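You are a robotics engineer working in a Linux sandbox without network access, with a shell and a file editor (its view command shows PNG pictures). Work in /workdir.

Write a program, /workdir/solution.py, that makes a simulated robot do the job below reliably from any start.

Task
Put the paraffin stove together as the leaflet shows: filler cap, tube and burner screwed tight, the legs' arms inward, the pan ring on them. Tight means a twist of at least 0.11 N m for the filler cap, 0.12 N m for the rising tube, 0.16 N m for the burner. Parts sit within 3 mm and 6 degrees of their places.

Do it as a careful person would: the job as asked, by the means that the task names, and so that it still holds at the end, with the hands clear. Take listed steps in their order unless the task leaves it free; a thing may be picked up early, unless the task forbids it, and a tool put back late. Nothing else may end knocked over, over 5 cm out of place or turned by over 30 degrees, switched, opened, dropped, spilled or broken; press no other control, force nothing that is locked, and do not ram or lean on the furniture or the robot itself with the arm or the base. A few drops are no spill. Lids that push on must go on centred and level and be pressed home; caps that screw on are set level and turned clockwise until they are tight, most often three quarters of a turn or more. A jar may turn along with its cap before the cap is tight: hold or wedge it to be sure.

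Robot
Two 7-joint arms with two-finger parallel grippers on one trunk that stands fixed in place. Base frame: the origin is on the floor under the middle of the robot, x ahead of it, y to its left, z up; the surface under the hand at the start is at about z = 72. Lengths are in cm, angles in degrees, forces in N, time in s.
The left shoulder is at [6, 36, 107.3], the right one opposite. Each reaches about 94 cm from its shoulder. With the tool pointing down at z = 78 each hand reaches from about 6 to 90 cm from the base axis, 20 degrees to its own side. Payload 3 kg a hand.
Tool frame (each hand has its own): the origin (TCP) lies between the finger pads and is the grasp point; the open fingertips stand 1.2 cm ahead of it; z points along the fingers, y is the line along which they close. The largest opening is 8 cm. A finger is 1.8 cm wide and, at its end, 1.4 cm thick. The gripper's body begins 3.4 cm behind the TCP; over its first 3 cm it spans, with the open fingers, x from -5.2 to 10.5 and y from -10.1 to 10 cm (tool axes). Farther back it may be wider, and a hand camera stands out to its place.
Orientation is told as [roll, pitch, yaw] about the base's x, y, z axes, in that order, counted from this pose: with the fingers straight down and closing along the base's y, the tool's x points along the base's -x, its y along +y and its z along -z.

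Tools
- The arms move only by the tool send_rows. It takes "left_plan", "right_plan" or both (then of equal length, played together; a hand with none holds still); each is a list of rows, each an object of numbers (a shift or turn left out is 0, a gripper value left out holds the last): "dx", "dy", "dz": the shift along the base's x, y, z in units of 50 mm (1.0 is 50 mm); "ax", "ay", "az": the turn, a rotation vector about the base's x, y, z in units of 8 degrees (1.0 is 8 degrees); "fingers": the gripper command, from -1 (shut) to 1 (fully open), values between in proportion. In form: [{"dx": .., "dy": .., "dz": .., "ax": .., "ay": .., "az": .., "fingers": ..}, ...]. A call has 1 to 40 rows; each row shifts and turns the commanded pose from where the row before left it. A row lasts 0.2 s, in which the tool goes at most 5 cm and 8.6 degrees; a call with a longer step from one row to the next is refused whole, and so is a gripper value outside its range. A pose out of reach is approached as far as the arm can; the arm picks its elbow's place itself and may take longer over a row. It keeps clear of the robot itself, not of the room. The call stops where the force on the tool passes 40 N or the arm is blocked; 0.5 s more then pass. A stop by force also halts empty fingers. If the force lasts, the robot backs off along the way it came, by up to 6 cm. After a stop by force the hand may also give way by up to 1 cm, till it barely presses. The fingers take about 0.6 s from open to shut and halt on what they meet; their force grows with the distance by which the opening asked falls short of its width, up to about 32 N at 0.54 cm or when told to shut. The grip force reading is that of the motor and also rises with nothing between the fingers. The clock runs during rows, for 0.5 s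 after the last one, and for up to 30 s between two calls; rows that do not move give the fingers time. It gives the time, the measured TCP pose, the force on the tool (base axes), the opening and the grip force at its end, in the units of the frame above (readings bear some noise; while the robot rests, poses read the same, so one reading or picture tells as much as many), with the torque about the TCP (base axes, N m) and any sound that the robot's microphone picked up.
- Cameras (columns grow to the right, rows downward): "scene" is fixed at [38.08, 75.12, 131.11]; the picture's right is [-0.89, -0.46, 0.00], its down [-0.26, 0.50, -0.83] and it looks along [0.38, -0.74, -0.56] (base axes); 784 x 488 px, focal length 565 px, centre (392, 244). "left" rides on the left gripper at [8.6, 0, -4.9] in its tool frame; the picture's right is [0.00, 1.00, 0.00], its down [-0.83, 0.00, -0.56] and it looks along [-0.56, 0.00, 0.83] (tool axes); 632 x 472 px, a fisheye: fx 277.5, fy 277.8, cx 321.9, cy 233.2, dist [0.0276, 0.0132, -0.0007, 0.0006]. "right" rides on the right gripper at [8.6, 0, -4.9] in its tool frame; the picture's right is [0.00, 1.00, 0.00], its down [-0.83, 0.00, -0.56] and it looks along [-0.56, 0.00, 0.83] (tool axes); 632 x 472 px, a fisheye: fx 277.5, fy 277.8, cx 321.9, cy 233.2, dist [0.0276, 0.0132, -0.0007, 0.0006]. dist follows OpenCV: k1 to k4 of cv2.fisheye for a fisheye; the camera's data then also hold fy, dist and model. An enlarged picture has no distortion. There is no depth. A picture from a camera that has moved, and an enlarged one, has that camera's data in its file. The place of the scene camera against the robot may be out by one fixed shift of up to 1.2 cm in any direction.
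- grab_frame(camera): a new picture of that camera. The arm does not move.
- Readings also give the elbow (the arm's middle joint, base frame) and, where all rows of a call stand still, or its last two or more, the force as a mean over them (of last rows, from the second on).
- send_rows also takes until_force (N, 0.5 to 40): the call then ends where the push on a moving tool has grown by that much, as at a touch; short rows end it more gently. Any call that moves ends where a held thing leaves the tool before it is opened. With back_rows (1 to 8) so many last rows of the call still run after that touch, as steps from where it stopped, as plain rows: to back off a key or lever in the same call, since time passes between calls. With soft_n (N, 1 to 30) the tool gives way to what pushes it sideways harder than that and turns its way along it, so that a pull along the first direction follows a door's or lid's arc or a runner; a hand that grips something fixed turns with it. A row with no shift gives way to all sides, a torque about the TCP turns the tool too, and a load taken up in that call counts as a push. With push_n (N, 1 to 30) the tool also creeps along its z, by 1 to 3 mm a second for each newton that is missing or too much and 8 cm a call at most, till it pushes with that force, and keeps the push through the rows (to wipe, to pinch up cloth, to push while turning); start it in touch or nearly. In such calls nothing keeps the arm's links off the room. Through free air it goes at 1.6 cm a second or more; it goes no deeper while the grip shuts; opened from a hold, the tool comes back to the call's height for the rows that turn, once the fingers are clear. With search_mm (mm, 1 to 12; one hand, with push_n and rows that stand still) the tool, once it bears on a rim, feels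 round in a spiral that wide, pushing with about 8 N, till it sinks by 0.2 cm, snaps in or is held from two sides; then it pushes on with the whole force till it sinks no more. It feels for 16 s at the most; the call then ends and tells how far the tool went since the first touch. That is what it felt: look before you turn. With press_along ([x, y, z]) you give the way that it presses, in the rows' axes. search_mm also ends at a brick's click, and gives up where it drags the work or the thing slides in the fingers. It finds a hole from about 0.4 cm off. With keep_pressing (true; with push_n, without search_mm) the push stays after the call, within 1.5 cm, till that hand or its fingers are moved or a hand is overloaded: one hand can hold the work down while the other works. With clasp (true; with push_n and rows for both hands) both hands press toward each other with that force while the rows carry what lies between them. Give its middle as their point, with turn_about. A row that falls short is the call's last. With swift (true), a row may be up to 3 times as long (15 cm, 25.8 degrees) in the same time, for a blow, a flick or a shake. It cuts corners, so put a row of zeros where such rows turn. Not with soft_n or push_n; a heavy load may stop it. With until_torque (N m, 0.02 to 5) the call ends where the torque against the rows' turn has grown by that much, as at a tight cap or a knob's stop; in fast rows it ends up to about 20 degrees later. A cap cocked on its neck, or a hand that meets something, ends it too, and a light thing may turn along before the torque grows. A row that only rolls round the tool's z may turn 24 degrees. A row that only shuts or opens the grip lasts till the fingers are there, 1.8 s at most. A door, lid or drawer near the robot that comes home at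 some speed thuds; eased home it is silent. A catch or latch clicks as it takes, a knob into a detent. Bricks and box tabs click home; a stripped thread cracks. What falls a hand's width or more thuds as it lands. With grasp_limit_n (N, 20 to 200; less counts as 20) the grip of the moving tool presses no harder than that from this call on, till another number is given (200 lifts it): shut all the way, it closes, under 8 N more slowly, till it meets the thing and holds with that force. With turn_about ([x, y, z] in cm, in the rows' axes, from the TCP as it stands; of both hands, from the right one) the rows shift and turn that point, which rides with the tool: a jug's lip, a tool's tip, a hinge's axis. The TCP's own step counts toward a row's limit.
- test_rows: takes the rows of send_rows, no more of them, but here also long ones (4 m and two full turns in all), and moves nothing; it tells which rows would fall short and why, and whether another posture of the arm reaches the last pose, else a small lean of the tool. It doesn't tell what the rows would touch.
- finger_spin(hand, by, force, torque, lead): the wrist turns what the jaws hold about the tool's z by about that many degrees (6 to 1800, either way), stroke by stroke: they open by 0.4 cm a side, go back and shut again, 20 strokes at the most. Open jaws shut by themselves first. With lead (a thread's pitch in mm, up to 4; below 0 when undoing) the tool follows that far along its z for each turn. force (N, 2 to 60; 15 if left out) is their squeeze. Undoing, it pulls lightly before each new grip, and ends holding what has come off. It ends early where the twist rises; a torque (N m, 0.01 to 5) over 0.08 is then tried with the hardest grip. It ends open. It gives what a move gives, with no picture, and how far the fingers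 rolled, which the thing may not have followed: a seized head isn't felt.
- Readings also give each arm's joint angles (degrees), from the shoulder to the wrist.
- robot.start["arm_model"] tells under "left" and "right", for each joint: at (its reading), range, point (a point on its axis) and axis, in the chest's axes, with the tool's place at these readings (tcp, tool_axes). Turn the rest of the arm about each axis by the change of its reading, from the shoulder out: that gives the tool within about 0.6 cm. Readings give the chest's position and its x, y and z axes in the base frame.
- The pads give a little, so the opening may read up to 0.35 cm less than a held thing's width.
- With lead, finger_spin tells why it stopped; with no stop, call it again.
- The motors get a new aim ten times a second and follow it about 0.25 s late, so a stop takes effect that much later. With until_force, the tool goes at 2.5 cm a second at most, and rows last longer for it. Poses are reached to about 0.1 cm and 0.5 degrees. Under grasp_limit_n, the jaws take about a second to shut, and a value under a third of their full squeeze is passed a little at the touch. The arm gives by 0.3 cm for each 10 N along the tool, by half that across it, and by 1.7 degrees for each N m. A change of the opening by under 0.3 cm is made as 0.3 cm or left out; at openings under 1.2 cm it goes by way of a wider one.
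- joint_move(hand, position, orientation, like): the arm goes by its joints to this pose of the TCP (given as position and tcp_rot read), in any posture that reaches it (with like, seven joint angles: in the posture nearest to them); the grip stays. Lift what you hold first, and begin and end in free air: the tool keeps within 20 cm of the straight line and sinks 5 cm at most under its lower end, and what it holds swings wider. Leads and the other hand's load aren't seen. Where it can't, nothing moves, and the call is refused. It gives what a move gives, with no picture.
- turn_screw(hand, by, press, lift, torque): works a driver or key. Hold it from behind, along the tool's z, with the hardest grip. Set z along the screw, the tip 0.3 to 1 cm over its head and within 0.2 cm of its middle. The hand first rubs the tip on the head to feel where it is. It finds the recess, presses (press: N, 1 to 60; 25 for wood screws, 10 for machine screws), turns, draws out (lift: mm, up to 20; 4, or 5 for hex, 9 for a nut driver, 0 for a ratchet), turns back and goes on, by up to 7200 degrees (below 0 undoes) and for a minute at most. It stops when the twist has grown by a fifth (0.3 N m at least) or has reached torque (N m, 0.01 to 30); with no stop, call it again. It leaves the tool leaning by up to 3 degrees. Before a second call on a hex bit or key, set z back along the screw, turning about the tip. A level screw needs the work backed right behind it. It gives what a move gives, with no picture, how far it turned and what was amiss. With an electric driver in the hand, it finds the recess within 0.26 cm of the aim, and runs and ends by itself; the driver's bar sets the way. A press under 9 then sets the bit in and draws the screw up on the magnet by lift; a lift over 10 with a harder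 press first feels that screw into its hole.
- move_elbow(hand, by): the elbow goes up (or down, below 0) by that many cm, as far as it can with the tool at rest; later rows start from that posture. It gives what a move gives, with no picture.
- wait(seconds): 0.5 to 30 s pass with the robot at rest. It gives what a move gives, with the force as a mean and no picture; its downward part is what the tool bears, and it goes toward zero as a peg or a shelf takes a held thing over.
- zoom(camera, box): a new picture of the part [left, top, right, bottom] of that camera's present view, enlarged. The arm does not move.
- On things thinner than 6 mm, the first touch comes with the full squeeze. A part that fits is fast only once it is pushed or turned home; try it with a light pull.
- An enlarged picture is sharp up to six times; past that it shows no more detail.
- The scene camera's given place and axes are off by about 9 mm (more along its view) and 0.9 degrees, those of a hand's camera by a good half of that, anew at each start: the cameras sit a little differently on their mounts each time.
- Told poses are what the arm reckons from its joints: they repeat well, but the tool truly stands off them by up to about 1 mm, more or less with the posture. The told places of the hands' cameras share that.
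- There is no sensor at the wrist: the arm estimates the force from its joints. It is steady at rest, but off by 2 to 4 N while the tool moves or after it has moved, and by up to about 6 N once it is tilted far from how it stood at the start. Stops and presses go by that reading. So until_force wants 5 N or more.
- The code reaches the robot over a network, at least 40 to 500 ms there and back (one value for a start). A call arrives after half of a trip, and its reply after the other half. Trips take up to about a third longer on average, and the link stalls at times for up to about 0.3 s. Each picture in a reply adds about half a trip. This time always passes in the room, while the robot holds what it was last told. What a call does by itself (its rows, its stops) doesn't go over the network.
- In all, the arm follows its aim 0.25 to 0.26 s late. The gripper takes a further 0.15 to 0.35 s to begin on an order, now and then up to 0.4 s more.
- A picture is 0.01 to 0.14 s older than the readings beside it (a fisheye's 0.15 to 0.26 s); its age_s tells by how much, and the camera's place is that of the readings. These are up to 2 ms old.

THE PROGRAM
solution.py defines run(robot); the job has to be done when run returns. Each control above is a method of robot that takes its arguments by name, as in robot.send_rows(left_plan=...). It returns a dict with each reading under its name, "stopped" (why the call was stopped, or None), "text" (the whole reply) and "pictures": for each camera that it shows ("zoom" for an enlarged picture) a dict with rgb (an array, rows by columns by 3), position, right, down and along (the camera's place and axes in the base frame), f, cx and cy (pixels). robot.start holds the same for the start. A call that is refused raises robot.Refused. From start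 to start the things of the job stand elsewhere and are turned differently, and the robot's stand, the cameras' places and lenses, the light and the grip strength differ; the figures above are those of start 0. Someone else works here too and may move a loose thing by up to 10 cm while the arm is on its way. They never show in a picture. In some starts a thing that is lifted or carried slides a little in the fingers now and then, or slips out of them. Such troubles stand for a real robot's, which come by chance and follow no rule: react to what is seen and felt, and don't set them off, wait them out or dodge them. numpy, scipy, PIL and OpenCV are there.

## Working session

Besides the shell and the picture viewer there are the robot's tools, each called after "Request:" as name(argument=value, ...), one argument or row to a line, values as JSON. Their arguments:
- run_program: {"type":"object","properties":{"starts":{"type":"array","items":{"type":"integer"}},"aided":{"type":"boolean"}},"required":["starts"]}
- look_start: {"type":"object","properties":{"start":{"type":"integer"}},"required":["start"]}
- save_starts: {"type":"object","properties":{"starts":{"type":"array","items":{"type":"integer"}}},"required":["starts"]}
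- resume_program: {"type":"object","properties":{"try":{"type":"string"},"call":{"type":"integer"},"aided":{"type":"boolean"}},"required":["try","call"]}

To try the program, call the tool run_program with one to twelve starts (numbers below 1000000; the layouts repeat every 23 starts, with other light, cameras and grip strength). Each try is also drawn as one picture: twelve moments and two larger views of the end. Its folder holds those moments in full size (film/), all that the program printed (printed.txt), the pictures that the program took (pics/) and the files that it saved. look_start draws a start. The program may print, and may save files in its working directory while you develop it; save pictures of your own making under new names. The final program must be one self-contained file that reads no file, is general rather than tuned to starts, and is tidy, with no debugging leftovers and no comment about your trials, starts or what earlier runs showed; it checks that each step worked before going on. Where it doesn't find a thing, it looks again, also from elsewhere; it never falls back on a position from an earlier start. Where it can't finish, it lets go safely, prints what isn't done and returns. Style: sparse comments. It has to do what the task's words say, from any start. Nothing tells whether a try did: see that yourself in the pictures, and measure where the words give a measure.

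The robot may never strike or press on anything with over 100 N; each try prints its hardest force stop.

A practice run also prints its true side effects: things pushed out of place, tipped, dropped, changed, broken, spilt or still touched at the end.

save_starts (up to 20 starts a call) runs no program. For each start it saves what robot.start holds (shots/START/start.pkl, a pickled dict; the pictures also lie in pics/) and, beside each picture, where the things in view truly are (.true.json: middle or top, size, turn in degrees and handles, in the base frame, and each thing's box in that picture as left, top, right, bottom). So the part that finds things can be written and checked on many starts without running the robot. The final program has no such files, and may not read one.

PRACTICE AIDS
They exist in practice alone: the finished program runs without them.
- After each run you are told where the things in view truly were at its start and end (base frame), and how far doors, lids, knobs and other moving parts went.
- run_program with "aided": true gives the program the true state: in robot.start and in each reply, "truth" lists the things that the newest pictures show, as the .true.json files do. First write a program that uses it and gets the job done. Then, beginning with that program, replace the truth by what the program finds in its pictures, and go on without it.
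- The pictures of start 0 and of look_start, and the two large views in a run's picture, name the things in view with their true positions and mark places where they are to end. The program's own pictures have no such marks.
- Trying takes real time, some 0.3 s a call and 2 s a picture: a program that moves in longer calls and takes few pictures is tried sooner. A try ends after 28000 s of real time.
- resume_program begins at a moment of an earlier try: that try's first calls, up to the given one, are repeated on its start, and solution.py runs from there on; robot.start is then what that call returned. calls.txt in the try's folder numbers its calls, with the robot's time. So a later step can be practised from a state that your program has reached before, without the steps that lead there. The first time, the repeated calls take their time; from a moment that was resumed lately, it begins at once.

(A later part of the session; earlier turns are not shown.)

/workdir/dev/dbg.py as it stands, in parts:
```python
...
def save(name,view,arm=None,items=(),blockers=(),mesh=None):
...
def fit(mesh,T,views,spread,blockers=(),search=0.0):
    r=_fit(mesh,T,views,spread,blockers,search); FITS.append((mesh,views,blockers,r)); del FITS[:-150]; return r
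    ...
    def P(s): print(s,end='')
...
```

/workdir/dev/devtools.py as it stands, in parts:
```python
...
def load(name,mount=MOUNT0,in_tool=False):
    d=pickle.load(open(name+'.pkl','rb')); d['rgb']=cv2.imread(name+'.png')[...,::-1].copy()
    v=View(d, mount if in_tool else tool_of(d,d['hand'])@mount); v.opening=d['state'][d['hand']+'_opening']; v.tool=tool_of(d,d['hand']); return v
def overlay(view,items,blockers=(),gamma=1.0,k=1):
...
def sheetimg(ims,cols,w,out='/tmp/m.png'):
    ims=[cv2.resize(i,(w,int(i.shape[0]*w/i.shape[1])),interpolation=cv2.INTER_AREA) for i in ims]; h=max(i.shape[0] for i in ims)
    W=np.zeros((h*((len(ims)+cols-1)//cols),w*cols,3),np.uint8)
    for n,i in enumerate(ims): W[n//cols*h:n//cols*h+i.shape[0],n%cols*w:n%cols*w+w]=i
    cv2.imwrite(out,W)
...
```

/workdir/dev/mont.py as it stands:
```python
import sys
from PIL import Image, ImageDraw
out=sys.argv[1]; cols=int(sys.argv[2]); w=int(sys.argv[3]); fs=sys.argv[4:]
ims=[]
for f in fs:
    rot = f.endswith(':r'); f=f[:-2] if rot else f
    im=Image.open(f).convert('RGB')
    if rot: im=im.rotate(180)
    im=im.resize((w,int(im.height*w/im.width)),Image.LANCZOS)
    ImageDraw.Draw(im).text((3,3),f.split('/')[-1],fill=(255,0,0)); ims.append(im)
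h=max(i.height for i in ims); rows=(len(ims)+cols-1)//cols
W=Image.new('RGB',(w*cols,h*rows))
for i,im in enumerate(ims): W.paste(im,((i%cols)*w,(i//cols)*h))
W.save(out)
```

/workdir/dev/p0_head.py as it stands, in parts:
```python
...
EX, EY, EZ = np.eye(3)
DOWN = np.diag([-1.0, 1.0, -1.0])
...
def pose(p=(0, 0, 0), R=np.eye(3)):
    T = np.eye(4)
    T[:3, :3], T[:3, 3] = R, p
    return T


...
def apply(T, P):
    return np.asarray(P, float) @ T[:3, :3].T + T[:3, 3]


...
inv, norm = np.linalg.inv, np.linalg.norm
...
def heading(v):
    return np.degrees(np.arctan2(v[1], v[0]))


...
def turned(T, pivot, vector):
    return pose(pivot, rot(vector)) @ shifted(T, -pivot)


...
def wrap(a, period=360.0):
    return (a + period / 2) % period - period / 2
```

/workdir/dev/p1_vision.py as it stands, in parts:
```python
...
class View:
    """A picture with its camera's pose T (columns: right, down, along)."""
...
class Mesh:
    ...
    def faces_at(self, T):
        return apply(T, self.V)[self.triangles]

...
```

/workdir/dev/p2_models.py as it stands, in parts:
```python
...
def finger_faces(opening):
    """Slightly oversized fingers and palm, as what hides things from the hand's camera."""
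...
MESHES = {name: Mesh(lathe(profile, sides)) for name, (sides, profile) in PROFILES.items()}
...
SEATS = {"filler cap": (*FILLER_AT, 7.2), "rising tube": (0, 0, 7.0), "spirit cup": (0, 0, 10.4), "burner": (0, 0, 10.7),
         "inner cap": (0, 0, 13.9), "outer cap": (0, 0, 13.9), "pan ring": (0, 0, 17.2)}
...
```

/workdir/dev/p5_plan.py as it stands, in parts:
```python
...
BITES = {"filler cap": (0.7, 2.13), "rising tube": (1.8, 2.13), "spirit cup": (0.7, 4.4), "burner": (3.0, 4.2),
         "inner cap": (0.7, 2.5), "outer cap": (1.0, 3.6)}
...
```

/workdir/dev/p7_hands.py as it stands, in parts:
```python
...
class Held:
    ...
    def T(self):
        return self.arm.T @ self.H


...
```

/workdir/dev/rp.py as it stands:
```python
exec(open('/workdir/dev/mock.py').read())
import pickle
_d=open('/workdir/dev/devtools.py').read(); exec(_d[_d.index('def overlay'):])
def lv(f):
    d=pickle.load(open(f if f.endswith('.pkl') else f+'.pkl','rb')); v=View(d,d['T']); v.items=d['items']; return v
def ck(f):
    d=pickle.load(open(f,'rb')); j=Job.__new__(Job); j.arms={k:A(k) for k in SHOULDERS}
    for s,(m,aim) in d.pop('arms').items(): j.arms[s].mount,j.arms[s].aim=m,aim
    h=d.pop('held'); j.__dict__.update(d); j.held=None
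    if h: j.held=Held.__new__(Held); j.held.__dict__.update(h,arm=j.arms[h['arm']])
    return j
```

```bash
cd /workdir/runs/023_start3; head -c 1500 printed.txt; echo; ls film; ls s*.png t*.png | tr '\n' ' '; awk '$2>1290 && $2<1345' calls.txt | tr '\n' ';'
```

```text
[72] tank l c1 0/0>71,10,72 L0.80
[122] filler r c3 35/35>67,9,80 L0.88 S0.88 H0.91e(0,0,0) d0.2/1 gap0.04 C0.81 0.03,0.02,1 44 48 37 27 18 7 a5 a16 0
[320] rising l c1 0/0>79,31,73 L0.67 STOP[322] 3 (left hand): the held thing left the tool; the commanded p left[-0.1  0.1 -0.4]
TROUBLE[322] stopped in row 3 (left hand): the held thing left the tool; the commanded pose is now the 
TROUBLE[322] the rising tube slipped out of the fingers C0.23 0.33,-0.03,1 LOOSE
[354] rising l c1 2/0>79,31,73 L0.83 H0.86e(0,1,1) d0.0/0 gap0.06
[402] rising l c4 38/52>72,8,80 L0.86 S0.80 H0.84e(-1,0,0) d0.0/0 gap-0.00 C0.87 0.01,0.03,0 49 46 40 34 25 15 8 a2 -1 a12 -4 -burner
[612] spirit l c0 0/0>72,8,82 False
[636] spirit l c0 0/0>72,8,82 L0.86 S0.79 H0.86e(0,0,0) d0.0/0 gap-0.07 C0.85 0.04,-0.14,0
[685] burner l c1 18/18>72,8,83 L0.84 S0.84 H0.80e(0,0,0) d0.0/0 gap-0.08 C0.90 0.12,-0.11,0 46 51 43 35 25 17 9 1 a7 a16 -3
[922] inner  l c3 18/18>72,8,86 L0.87 STOP[923] 3 (left hand): the held thing left the tool; the commanded p left[-0.  -0.  -0.1]
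TROUBLE[923] stopped in row 3 (left hand): the held thing left the tool; the commanded pose is now the 
TROUBLE[923] the inner cap slipped out of the fingers
[953] inner  l c3 18/18>72,8,86 L0.88 S0.86 H0.85e(-1,0,1) d0.0/0 gap-0.05 C0.87 0.02,-0.05,0
[1002] outer  l c2 10/10>72,8,86 L0.92 S0.76 H0.81e(0,0,1) d0.0/0 gap-0.05 C0.92 0.03,-0.05,0
[1047] third  l c1 10/10>78,4,74 L0.75 S0.80 H0.85e(0,0,1)y1 d0.2/1 gap0.05 C0.86 0.04,-0.02,0
[1105] seco
00_0s.png
01_47s.png
02_97s.png
03_159s.png
04_249s.png
05_386s.png
06_535s.png
07_698s.png
08_862s.png
09_1070s.png
10_1318s.png
11_1616s.png
s001_sight.png s002_held.png s003_put.png s004_put.png s005_held.png s006_sight.png s007_held.png s008_put.png s009_sight.png s010_held.png s011_put.png s012_sight.png s013_held.png s014_put.png s015_sight.png s016_held.png s017_put.png s018_sight.png s019_held.png s020_put.png s021_sight.png s022_held.png s022_held_1.png s023_put.png s023_put_1.png s024_sight.png s025_held.png s025_held_1.png s026_put.png s026_put_1.png s027_sight.png s028_held.png s028_held_1.png s029_put.png s029_put_1.png s030_sight.png s031_held.png s031_held_1.png s032_put.png s032_put_1.png s033_held.png s034_put.png s035_put.png s036_put.png s037_put.png s038_put.png s039_put.png s040_put.png s041_put.png s042_put.png s043_put.png s044_put.png s045_put.png s046_put.png s047_put.png s048_put.png s049_put.png s050_put.png s051_put.png s052_put.png s053_put.png s054_put.png trouble1.png trouble10.png trouble2.png trouble3.png trouble4.png trouble5.png trouble5_1.png trouble6.png trouble7.png trouble8.png trouble9.png 751 1293.0 s send_rows;752 1294.2 s send_rows;753 1297.3 s send_rows;754 1297.7 s zoom;755 1301.6 s send_rows;756 1308.6 s send_rows;757 1309.0 s zoom;758 1311.2 s send_rows;759 1313.6 s send_rows;760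 1314.7 s send_rows;761 1315.8 s send_rows;762 1316.9 s send_rows;763 1318.4 s send_rows;764 1320.5 s send_rows;765 1320.9 s zoom;766 1323.5 s test_rows;767 1325.9 s send_rows;768 1328.8 s send_rows;769 1331.0 s send_rows;770 1335.1 s send_rows;771 1336.3 s send_rows;772 1341.5 s send_rows;773 1341.8 s zoom;774 1342.6 s zoom;
```

View /workdir/runs/023_start3/film.png

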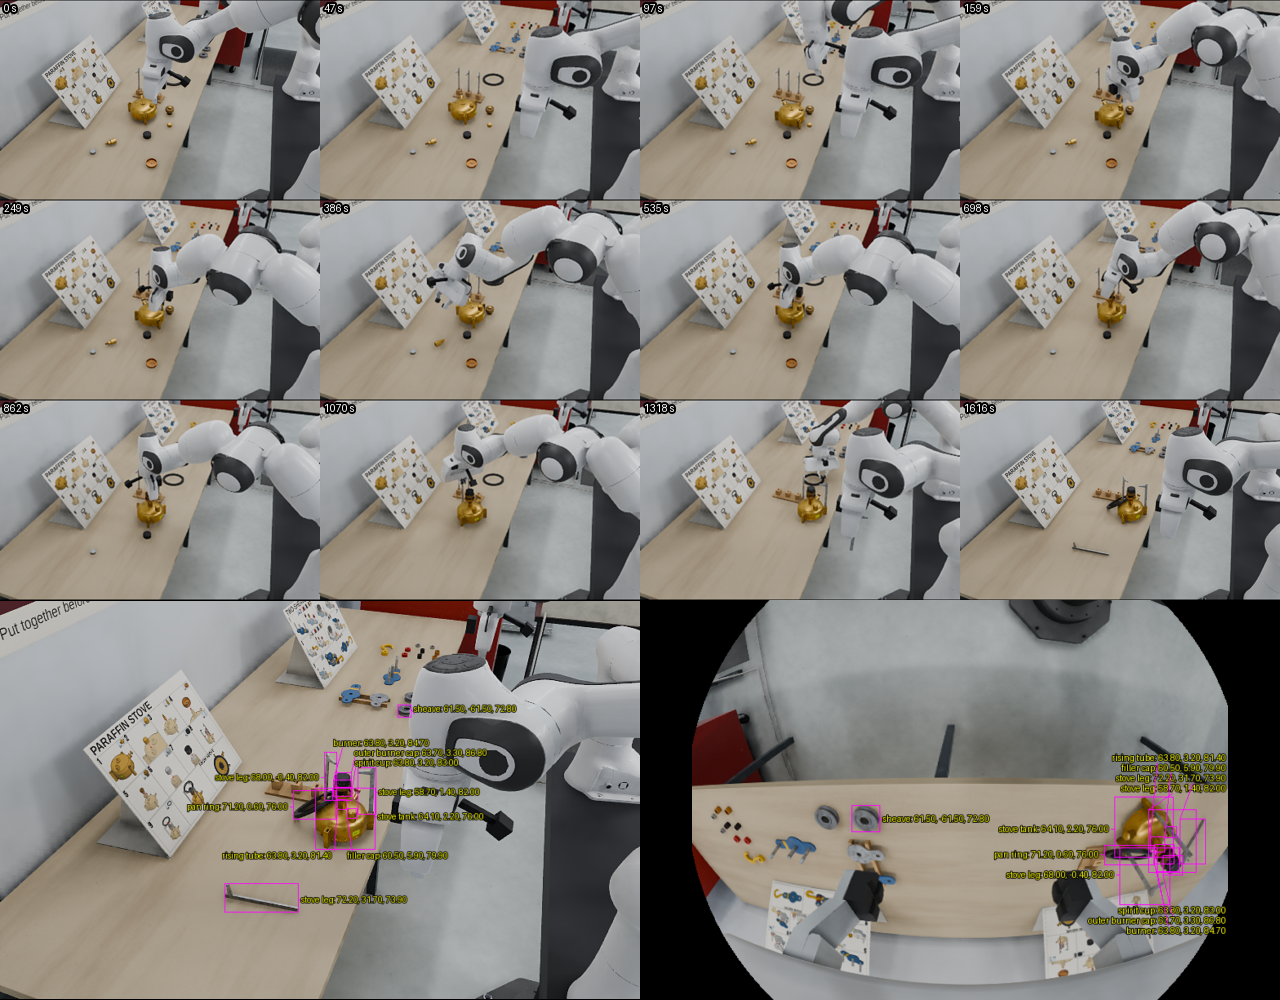

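```bash
cd /workdir/runs/023_start3; python3 ../../dev/mont.py /tmp/m.png 4 450 s033_held.png s034_put.png s035_put.png s038_put.png s042_put.png s043_put.png s044_put.png s045_put.png; awk '$2>1395 && $2<1440' calls.txt | grep -v zoom| tr '\n' ';'
```

```text
806 1395.2 s send_rows;807 1397.3 s send_rows;809 1401.0 s send_rows;812 1406.8 s send_rows;813 1411.0 s send_rows;816 1413.7 s send_rows;817 1415.8 s send_rows;819 1420.0 s send_rows;820 1421.2 s send_rows;821 1424.7 s send_rows;823 1428.5 s send_rows;826 1434.4 s send_rows;827 1435.5 s send_rows;828 1439.0 s send_rows;
```

View /tmp/m.png

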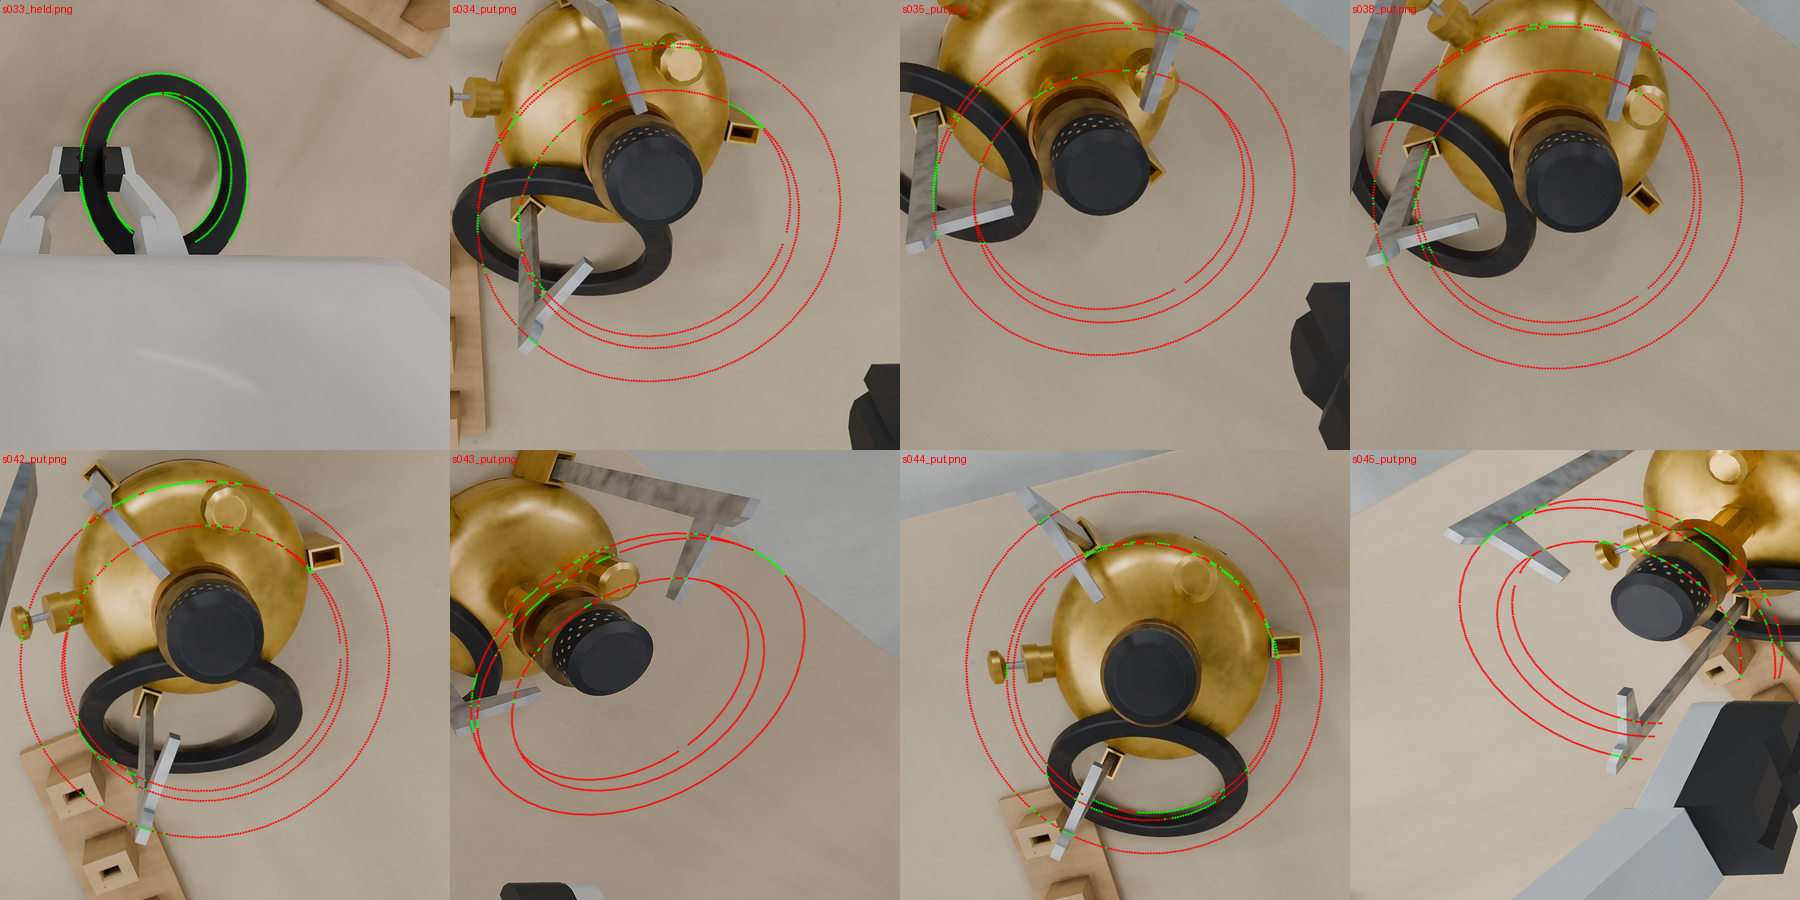

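```bash
cd /workdir/runs/023_start3; ls pics | awk -F_ '$1>=735 && $1<=757' | grep png | tr '\n' ' '; python3 - <<'EOF'
from PIL import Image
im=Image.open('film/10_1318s.png'); print(im.size); w,h=im.size; im.crop((int(w*.4),int(h*.25),int(w*.85),int(h*.9))).save('/tmp/c.png')
EOF
python3 ../../dev/mont.py /tmp/m.png 3 450 s031_held.png s031_held_1.png s032_put.png s032_put_1.png /tmp/c.png s030_sight.png; awk '$2>1245 && $2<1295' calls.txt | tr '\n' ';'
```

```text
742_zoom.png 743_zoom.png 744_zoom.png 752_zoom.png 753_zoom.png (640, 400)
723 1245.4 s send_rows;724 1246.5 s send_rows;725 1247.6 s send_rows;726 1249.1 s send_rows;727 1251.2 s send_rows;728 1251.6 s test_rows;729 1254.8 s send_rows;730 1261.3 s send_rows;731 1261.7 s zoom;732 1262.6 s zoom;733 1263.2 s zoom;734 1267.9 s send_rows;735 1269.0 s send_rows;736 1270.2 s send_rows;737 1271.3 s send_rows;738 1278.4 s send_rows;739 1280.2 s send_rows;740 1281.9 s send_rows;741 1282.3 s zoom;742 1283.0 s zoom;743 1284.5 s test_rows;744 1285.0 s test_rows;745 1285.4 s test_rows;746 1285.8 s test_rows;747 1286.2 s test_rows;748 1286.6 s test_rows;749 1287.0 s test_rows;750 1289.0 s send_rows;751 1293.0 s send_rows;752 1294.2 s send_rows;
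```

View /tmp/m.png

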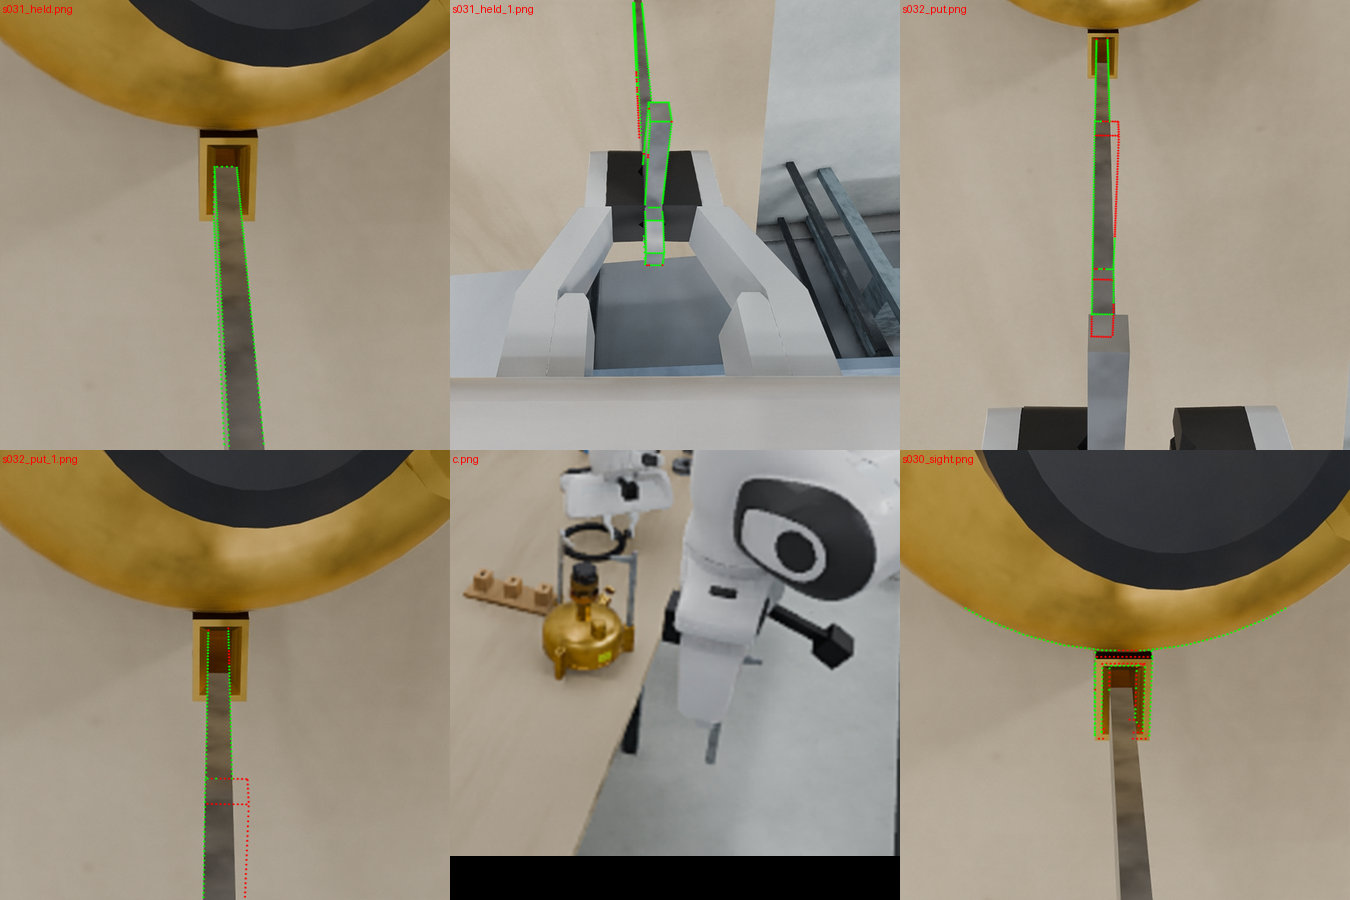

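```bash
cd /workdir/runs/023_start1; ls s*.png t*.png | tr '\n' ' '; python3 ../../dev/mont.py /tmp/m.png 4 450 trouble1.png trouble2.png s021_put.png s021_put_1.png s023_held.png s023_held_1.png s026_put.png s026_put_1.png
```

```text
s001_sight.png s002_held.png s003_put.png s004_sight.png s005_held.png s006_put.png s007_sight.png s008_held.png s009_put.png s010_sight.png s011_held.png s012_put.png s013_sight.png s014_held.png s015_put.png s016_sight.png s017_held.png s018_put.png s019_sight.png s020_held.png s020_held_1.png s021_put.png s021_put_1.png s022_sight.png s023_held.png s023_held_1.png s024_sight.png s025_held.png s025_held_1.png s026_put.png s026_put_1.png s027_sight.png s028_held.png s028_held_1.png s029_put.png s029_put_1.png s030_held.png s031_sight.png s032_held.png s033_put.png trouble1.png trouble2.png trouble3.png trouble3_1.png 
```

View /tmp/m.png

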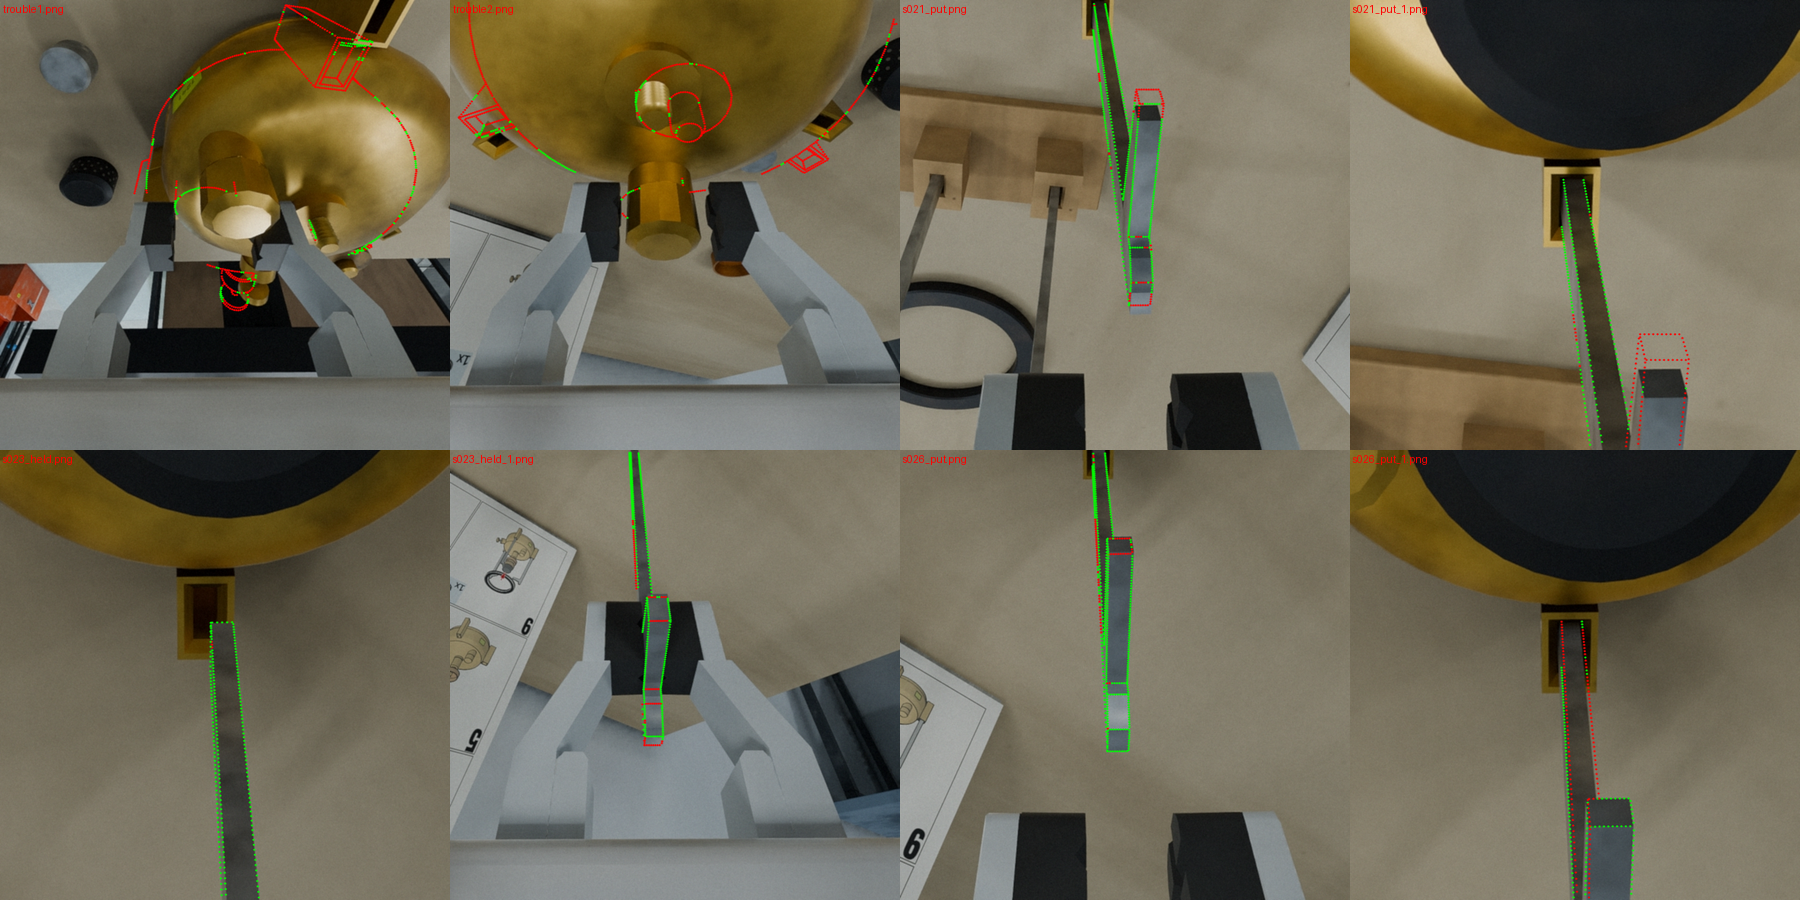

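```bash
cd /workdir/runs/023_start1; ls pics | head -0; ls pics | wc -l; ls pics | grep -c true; ls pics | sed -n '40,110p' | grep png | tr '\n' ' '; awk '$2>165 && $2<215' calls.txt | awk '{printf "%s:%s:%s ",$1,$2,substr($4,1,4)}'; cat pics/$(ls pics | grep left.json | sed -n 6p) | head -c 700
```

```text
482
0
025_zoom.png 026_zoom.png 027_zoom.png 028_zoom.png 029_zoom.png 030_zoom.png 035_zoom.png 036_zoom.png 042_zoom.png 046_zoom.png 061_zoom.png 064_zoom.png 065_zoom.png 069_zoom.png 074_zoom.png 087_zoom.png 088_zoom.png 096_zoom.png 100_zoom.png 101_zoom.png 103_zoom.png 104_zoom.png 112_left.png 115_left.png 120_zoom.png 121_zoom.png 129_left.png 131_left.png 136_zoom.png 137_zoom.png 144_left.png 147_left.png 151_zoom.png 152_zoom.png 160_left.png 163_left.png 125:166.2:send 126:167.9:send 127:170.9:send 128:171.1:zoom 129:171.4:zoom 130:172.6:send 131:173.4:send 132:174.3:send 133:175.1:send 134:176.3:send 135:179.0:send 136:179.1:grab 137:182.6:send 138:182.8:grab 139:184.4:send 140:186.1:send 141:189.1:send 142:189.2:zoom 143:189.5:zoom 144:190.8:send 145:191.6:send 146:192.4:send 147:193.6:send 148:196.3:send 149:196.4:grab 150:199.5:send 151:199.6:grab 152:201.9:send 153:202.0:grab 154:204.3:send 155:204.4:grab 156:206.7:send 157:206.9:grab 158:209.1:send 159:209.2:grab 160:210.3:send 161:211.5:send 162:211.7:zoom 163:213.3:send {"position": [67.33, 21.17, 85.29], "right": [0.8592, 0.5116, 0.0054], "down": [0.4182, -0.7082, 0.5688], "along": [0.2948, -0.4865, -0.8224], "f": 277.5, "cx": 321.9, "cy": 233.2, "fy": 277.8, "dist": [0.0276, 0.0132, -0.0007, 0.0006], "model": "fisheye", "age_s": 0.23}
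```

```bash
cd /workdir/dev; cat >> rp.py <<'EOF'
def frames(run,start,j,side='left',kind=None):
    from PIL import Image
    st=pickle.load(open(f'/workdir/shots/{start}/start.pkl','rb')); P=lambda d: pose(d['position'],Rotation.from_matrix(np.column_stack([d['right'],d['down'],d['along']])).as_matrix())
    T0=pose(st[side+'_position'],Rotation.from_euler('xyz',st[side+'_tcp_rot'],degrees=True).as_matrix()@DOWN); told=inv(T0)@P(st['pictures'][side]); out=[]
    for f in sorted(glob.glob(f'/workdir/runs/{run}/pics/*_{kind or side}.json')):
        d=json.load(open(f)); d['rgb']=np.array(Image.open(f[:-4]+'png').convert('RGB')); tool=P(d)@inv(told); v=View(d,tool@j.arms[side].mount); v.tool=tool; v.name=f.split('/')[-1][:3]; out.append(v)
    return out
EOF
cat > /tmp/b.py <<'EOF'
exec(open('/workdir/dev/rp.py').read())
cks=sorted(glob.glob('../runs/023_start1/ck_*'),key=lambda f:float(f.split('ck_')[1][:-4])); j=ck(cks[6]); print(cks[6],list(j.mounted))
vs=[v for v in frames('023_start1',1,j) if 100<int(v.name)<300]; T=j.loose['tank']; T0=T; m=MESHES['tank']; ims=[]; print(j.arms['left'].mount[:3,3])
for v in vs:
    piv=apply(T,SEATS['filler cap']); bl=[apply(v.tool,finger_faces(2.1)),MESHES['filler cap'].faces_at(T@pose(SEATS['filler cap']))]
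    c=[fit(m,turned(T,piv,-EZ*a),[v],(.15,.15,.06,0,0,3),bl,s) for a in range(-6,31,6) for s in (0,.8)]
    F,q=max(c,key=second); print(v.name,f"{q:.2f} own {max(x[1] for x in c[2:12:2]):.2f} yaw {wrap(heading(F[:3,0])-heading(T0[:3,0])):.1f}",apply(F,SEATS['filler cap'])-v.tool[:3,3],f"{heading(v.tool[:3,0]):.0f}",v.tool[:3,3]); T=F
    ims.append(overlay(v,[(m,F)],bl))
sheetimg(ims[6:14],4,480)
EOF
python3 /tmp/b.py
```

```text
../runs/023_start1/ck_213.3.pkl ['filler cap']Traceback (most recent call last):
  File "/tmp/b.py", line 3, in <module>
    vs=[v for v in frames('023_start1',1,j) if 100<int(v.name)<300]; T=j.loose['tank']; T0=T; m=MESHES['tank']; ims=[]; print(j.arms['left'].mount[:3,3])
                                                                       ~~~~~~~^^^^^^^^
KeyError: 'tank'
```

View /tmp/m.png

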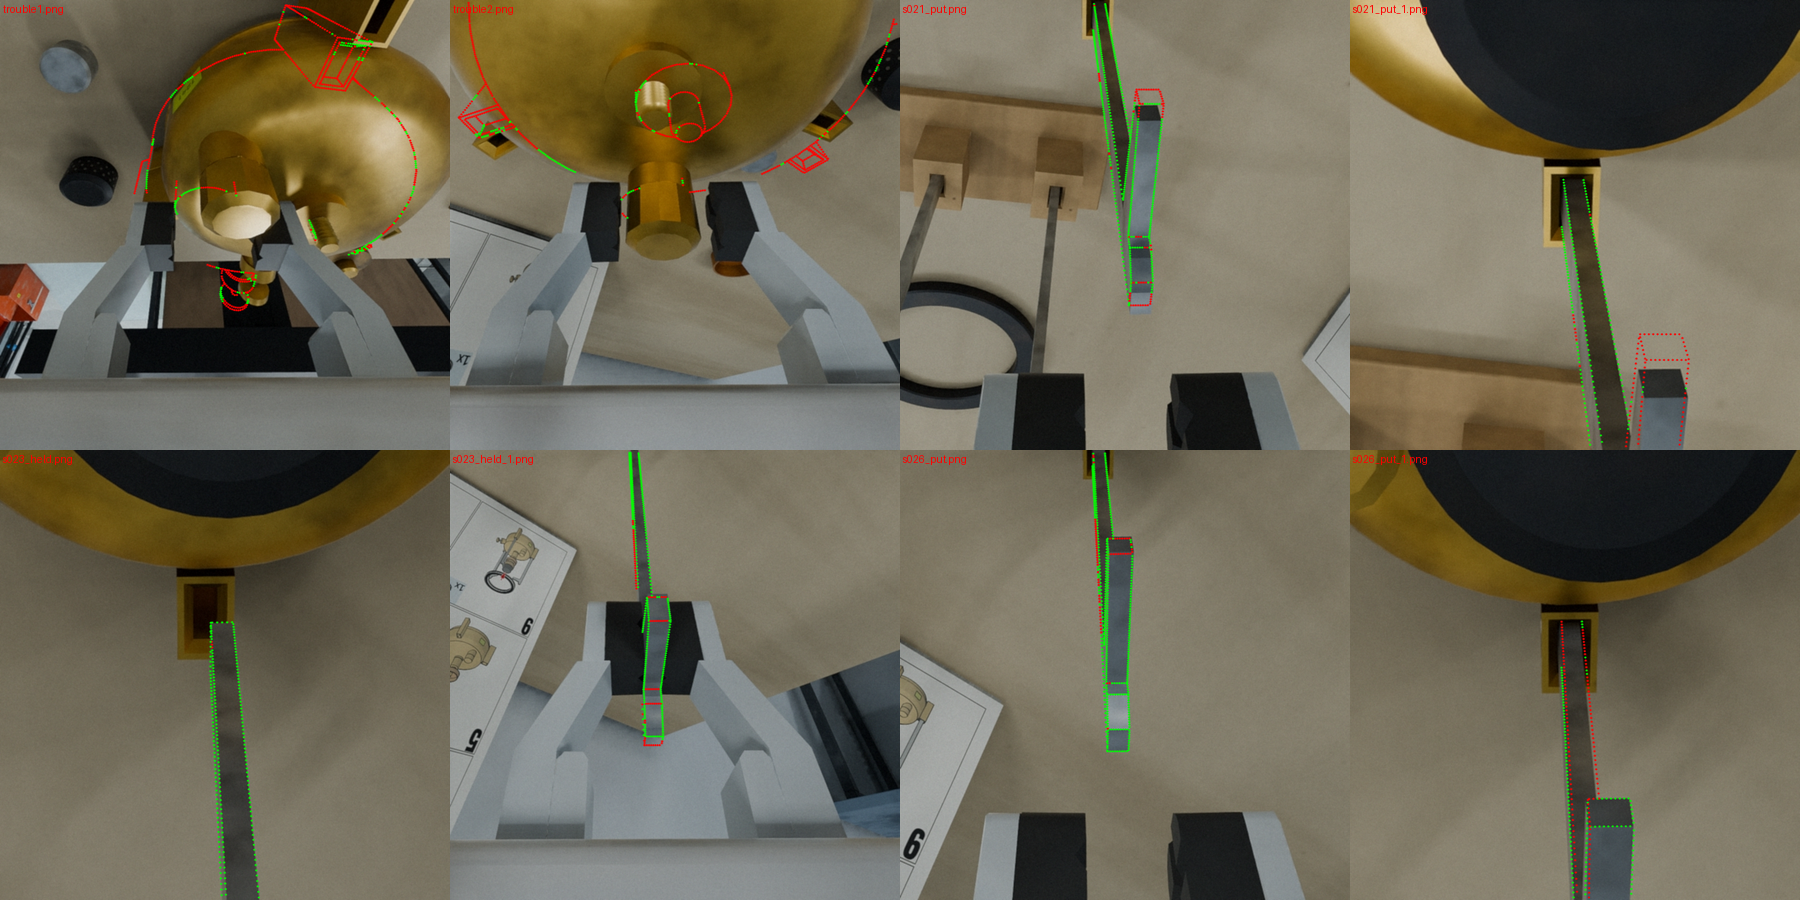

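```bash
cd /workdir/dev; sed -i 's/cks\[6\]/cks[5]/g' /tmp/b.py; python3 /tmp/b.py
```

```text
../runs/023_start1/ck_108.5.pkl ['filler cap']
[ 8.51 -0.77 -4.46]
112 0.76 own 0.76 yaw -0.4 [-0.02 -0.01 -1.65] 118 [71.68 13.71 80.79]
115 0.84 own 0.84 yaw -0.4 [-0.02  0.02 -1.6 ] -2 [71.65 13.84 80.74]
129 0.78 own 0.78 yaw -0.6 [-0.    0.01 -1.32] 121 [71.76 13.71 80.46]
131 0.83 own 0.83 yaw -0.5 [-0.01  0.01 -1.28] 1 [71.72 13.78 80.41]
144 0.77 own 0.77 yaw -0.6 [-0.07  0.13 -1.22] 118 [71.86 13.6  80.36]
147 0.86 own 0.86 yaw -4.4 [ 0.19  0.01 -1.23] -1 [71.91 13.85 80.38]
160 0.77 own 0.77 yaw -4.1 [-0.03  0.08 -1.33] 104 [72.13 13.74 80.47]
163 0.83 own 0.83 yaw -4.4 [ 0.04  0.   -1.23] -16 [72.17 13.91 80.38]
175 0.77 own 0.77 yaw -4.4 [-0.02  0.04 -1.23] 112 [72.26 13.81 80.39]
177 0.76 own 0.75 yaw -5.2 [-0.01  0.1  -1.22] 88 [72.31 13.73 80.37]
179 0.75 own 0.75 yaw -6.1 [ 0.13  0.33 -1.2 ] 64 [72.24 13.64 80.38]
182 0.79 own 0.79 yaw -11.4 [ 0.47  0.47 -1.22] 40 [72.3  13.81 80.38]
184 0.78 own 0.78 yaw -14.9 [ 0.97  0.3  -1.24] 16 [72.3  13.91 80.36]
186 0.53 own 0.36 yaw -16.4 [ 2.07  0.11 -0.64] -2 [72.19 13.89 79.76]
211 0.70 own 0.34 yaw -24.0 [ 0.1   0.06 -1.25] -165 [74.73 13.09 80.35]
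213 0.75 own 0.75 yaw -25.9 [ 0.2  -0.01 -1.23] 171 [74.84 13.23 80.36]
215 0.68 own 0.68 yaw -26.0 [ 0.09 -0.06 -1.25] 147 [74.94 13.22 80.36]
217 0.72 own 0.72 yaw -26.9 [-0.03  0.05 -1.24] 123 [74.94 13.08 80.37]
219 0.75 own 0.75 yaw -27.6 [-0.03  0.14 -1.24] 99 [74.84 12.98 80.36]
222 0.78 own 0.77 yaw -27.2 [ 0.07  0.34 -1.24] 75 [74.73 12.81 80.37]
224 0.77 own 0.77 yaw -28.8 [ 0.19  0.26 -1.21] 51 [74.67 13.03 80.38]
226 0.76 own 0.76 yaw -30.9 [ 0.54  0.3  -1.21] 27 [74.61 13.14 80.36]
228 0.77 own 0.77 yaw -35.6 [ 0.88  0.08 -1.21] 3 [74.66 13.33 80.36]
230 0.76 own 0.76 yaw -42.6 [ 1.14 -0.4  -1.22] -21 [74.73 13.32 80.36]
255 0.52 own 0.22 yaw -34.9 [ 0.41 -0.13 -1.16] -143 [75.92 12.67 80.35]
257 0.69 own 0.69 yaw -34.2 [ 0.49  0.13 -1.24] -167 [75.93 12.75 80.36]
259 0.74 own 0.74 yaw -36.6 [ 0.66 -0.11 -1.22] 169 [76.   12.85 80.33]
262 0.72 own 0.72 yaw -41.5 [ 0.65 -0.43 -1.21] 146 [76.01 12.74 80.36]
264 0.71 own 0.71 yaw -45.4 [ 0.48 -0.79 -1.22] 121 [76.13 12.82 80.33]
266 0.71 own 0.71 yaw -51.4 [ 0.18 -1.29 -1.2 ] 97 [76.09 12.9  80.35]
```

```bash
cd /workdir/dev; cat > /tmp/b.py <<'EOF'
exec(open('/workdir/dev/rp.py').read())
m=MESHES['tank']
for run,st in [('021_start0',0),('023_start1',1),('023_start2',2),('023_start3',3)]:
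    cks=sorted(glob.glob(f'../runs/{run}/ck_*'),key=lambda f:float(f.split('ck_')[1][:-4])); js=[ck(c) for c in cks]
    vs=[v for side in ('left','right') for v in frames(run,st,js[-1],side) if int(v.name)>12 and v.tool[2,3]<90]; vs.sort(key=lambda v:int(v.name))
    for n,lo,hi in (('filler cap',79,81.15),('rising tube',81.15,83.5),('burner',84,88)):
        j=[j for j in js if n in j.mounted and 'tank' in j.loose][0]; T=T0=j.loose['tank']; out=[]; last=0
        for v in vs:
            if lo<v.tool[2,3]<hi and not (st==1 and n=='filler cap' and int(v.name)>187):
                piv=apply(T,SEATS[n]); bl=[apply(v.tool,finger_faces(BITES[n][1])),MESHES[n].faces_at(T@pose(SEATS[n]))]
                T,q=max([fit(m,turned(T,piv,-EZ*a),[v],(.15,.15,.06,0,0,3),bl) for a in range(0,25,6)],key=second)
                o=apply(inv(v.tool),apply(T,SEATS[n])); a=wrap(heading(T0[:3,0])-heading(T[:3,0]))
                out.append(('| ' if int(v.name)-last>6 else '')+f"{(v.tool[2,3]-72-SEATS[n][2])*100:.0f}"+(f"(x{o[0]*10:.0f})" if abs(o[0])>.15 else '')+(f"a{a:.0f}" if a>1.5 else '')); last=int(v.name)
        print(st,n[:4],' '.join(out))
EOF
python3 /tmp/b.py
```

```text
0 fill | 181 173 | 169 162 | 173 167 | 159 156 156 154 150 149 | 148 144 142 140 134 121a5 121(x4)a8 122(x5)a19 | 178(x-28)a29 161(x-36)a36 162(x-40)a39 155(x-40)a46
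0 risi | 295 289 | 294 287 | 282 276 | 276 267 | 266 259 | 256 255a2 256 253 251 251 248 248 246 244 | 243a7 229a7 217a8
0 burn | 342 335 | 335 329 | 328 320 | 313 310 | 315a2 313a2 310a2 309a2 308a2 307a2 | 303a2 302a2 298a2 297a2 295a2 292a2 293a2 290a2 289a2 287a2 | 292a7 267a19
1 fill | 159 154 | 126 121 | 116(x2) 118(x2)a4 | 127a4 118a4 | 119a4 117a5 118(x4)a6 118(x7)a11 116(x10)a15 56(x9)a22
1 risi | 288a2 282a2 | 274a2 269a2 | 266a2 261a2 | 257a2 253a2 | 263a2 255a2 | 257a2 252a2 251a2 250a2 243a3 239a2 | 226(x2)a2
1 burn | 320 306 | 313 293 | 305 286 | 295(x2) 279 | 291 284 280 274 272 272 | 287 284 277 268 264 263 261 262 259 261a3 | 239a16
2 fill | 188 182 | 173 167 | 167 161 | 157 153 155 152 150 148 | 152 148 151 147 139 126a3 124(x4)a5 123(x5)a22
2 risi | 303 300 | 291(x-2) 285(x-2) | 292 291 | 275 273 | 266 262 | 262 262 261 258 257 257 256 259a2 253 250 | 240a11 243a13 242a23
2 burn | 340 337 | 337 332 | 343 339 | 324 320 | 313 306 | 306 307 305 305 304 305 | 283a10 266a19
3 fill | 191 | 184 180 | 183 181 | 164 160 | 154 152 152 148 146 131a5 127a20
3 risi | 220(x-22)a6 | 300a6 297a7 | 294a7 292a7 | 283a8 282a8 | 284a8 280a8 | 269(x2)a8 264a8 | 270a8 269a9 269a8 270a8 268a8 265a8 266a9 265a8 263a8 262a9 | 248a14
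3 burn | 355 349 | 342 339 | 337 328 | 313 310 | 310 307 | 313 315 312 314 311 312 312 310 311 308a2 | 296a9 278a25
```

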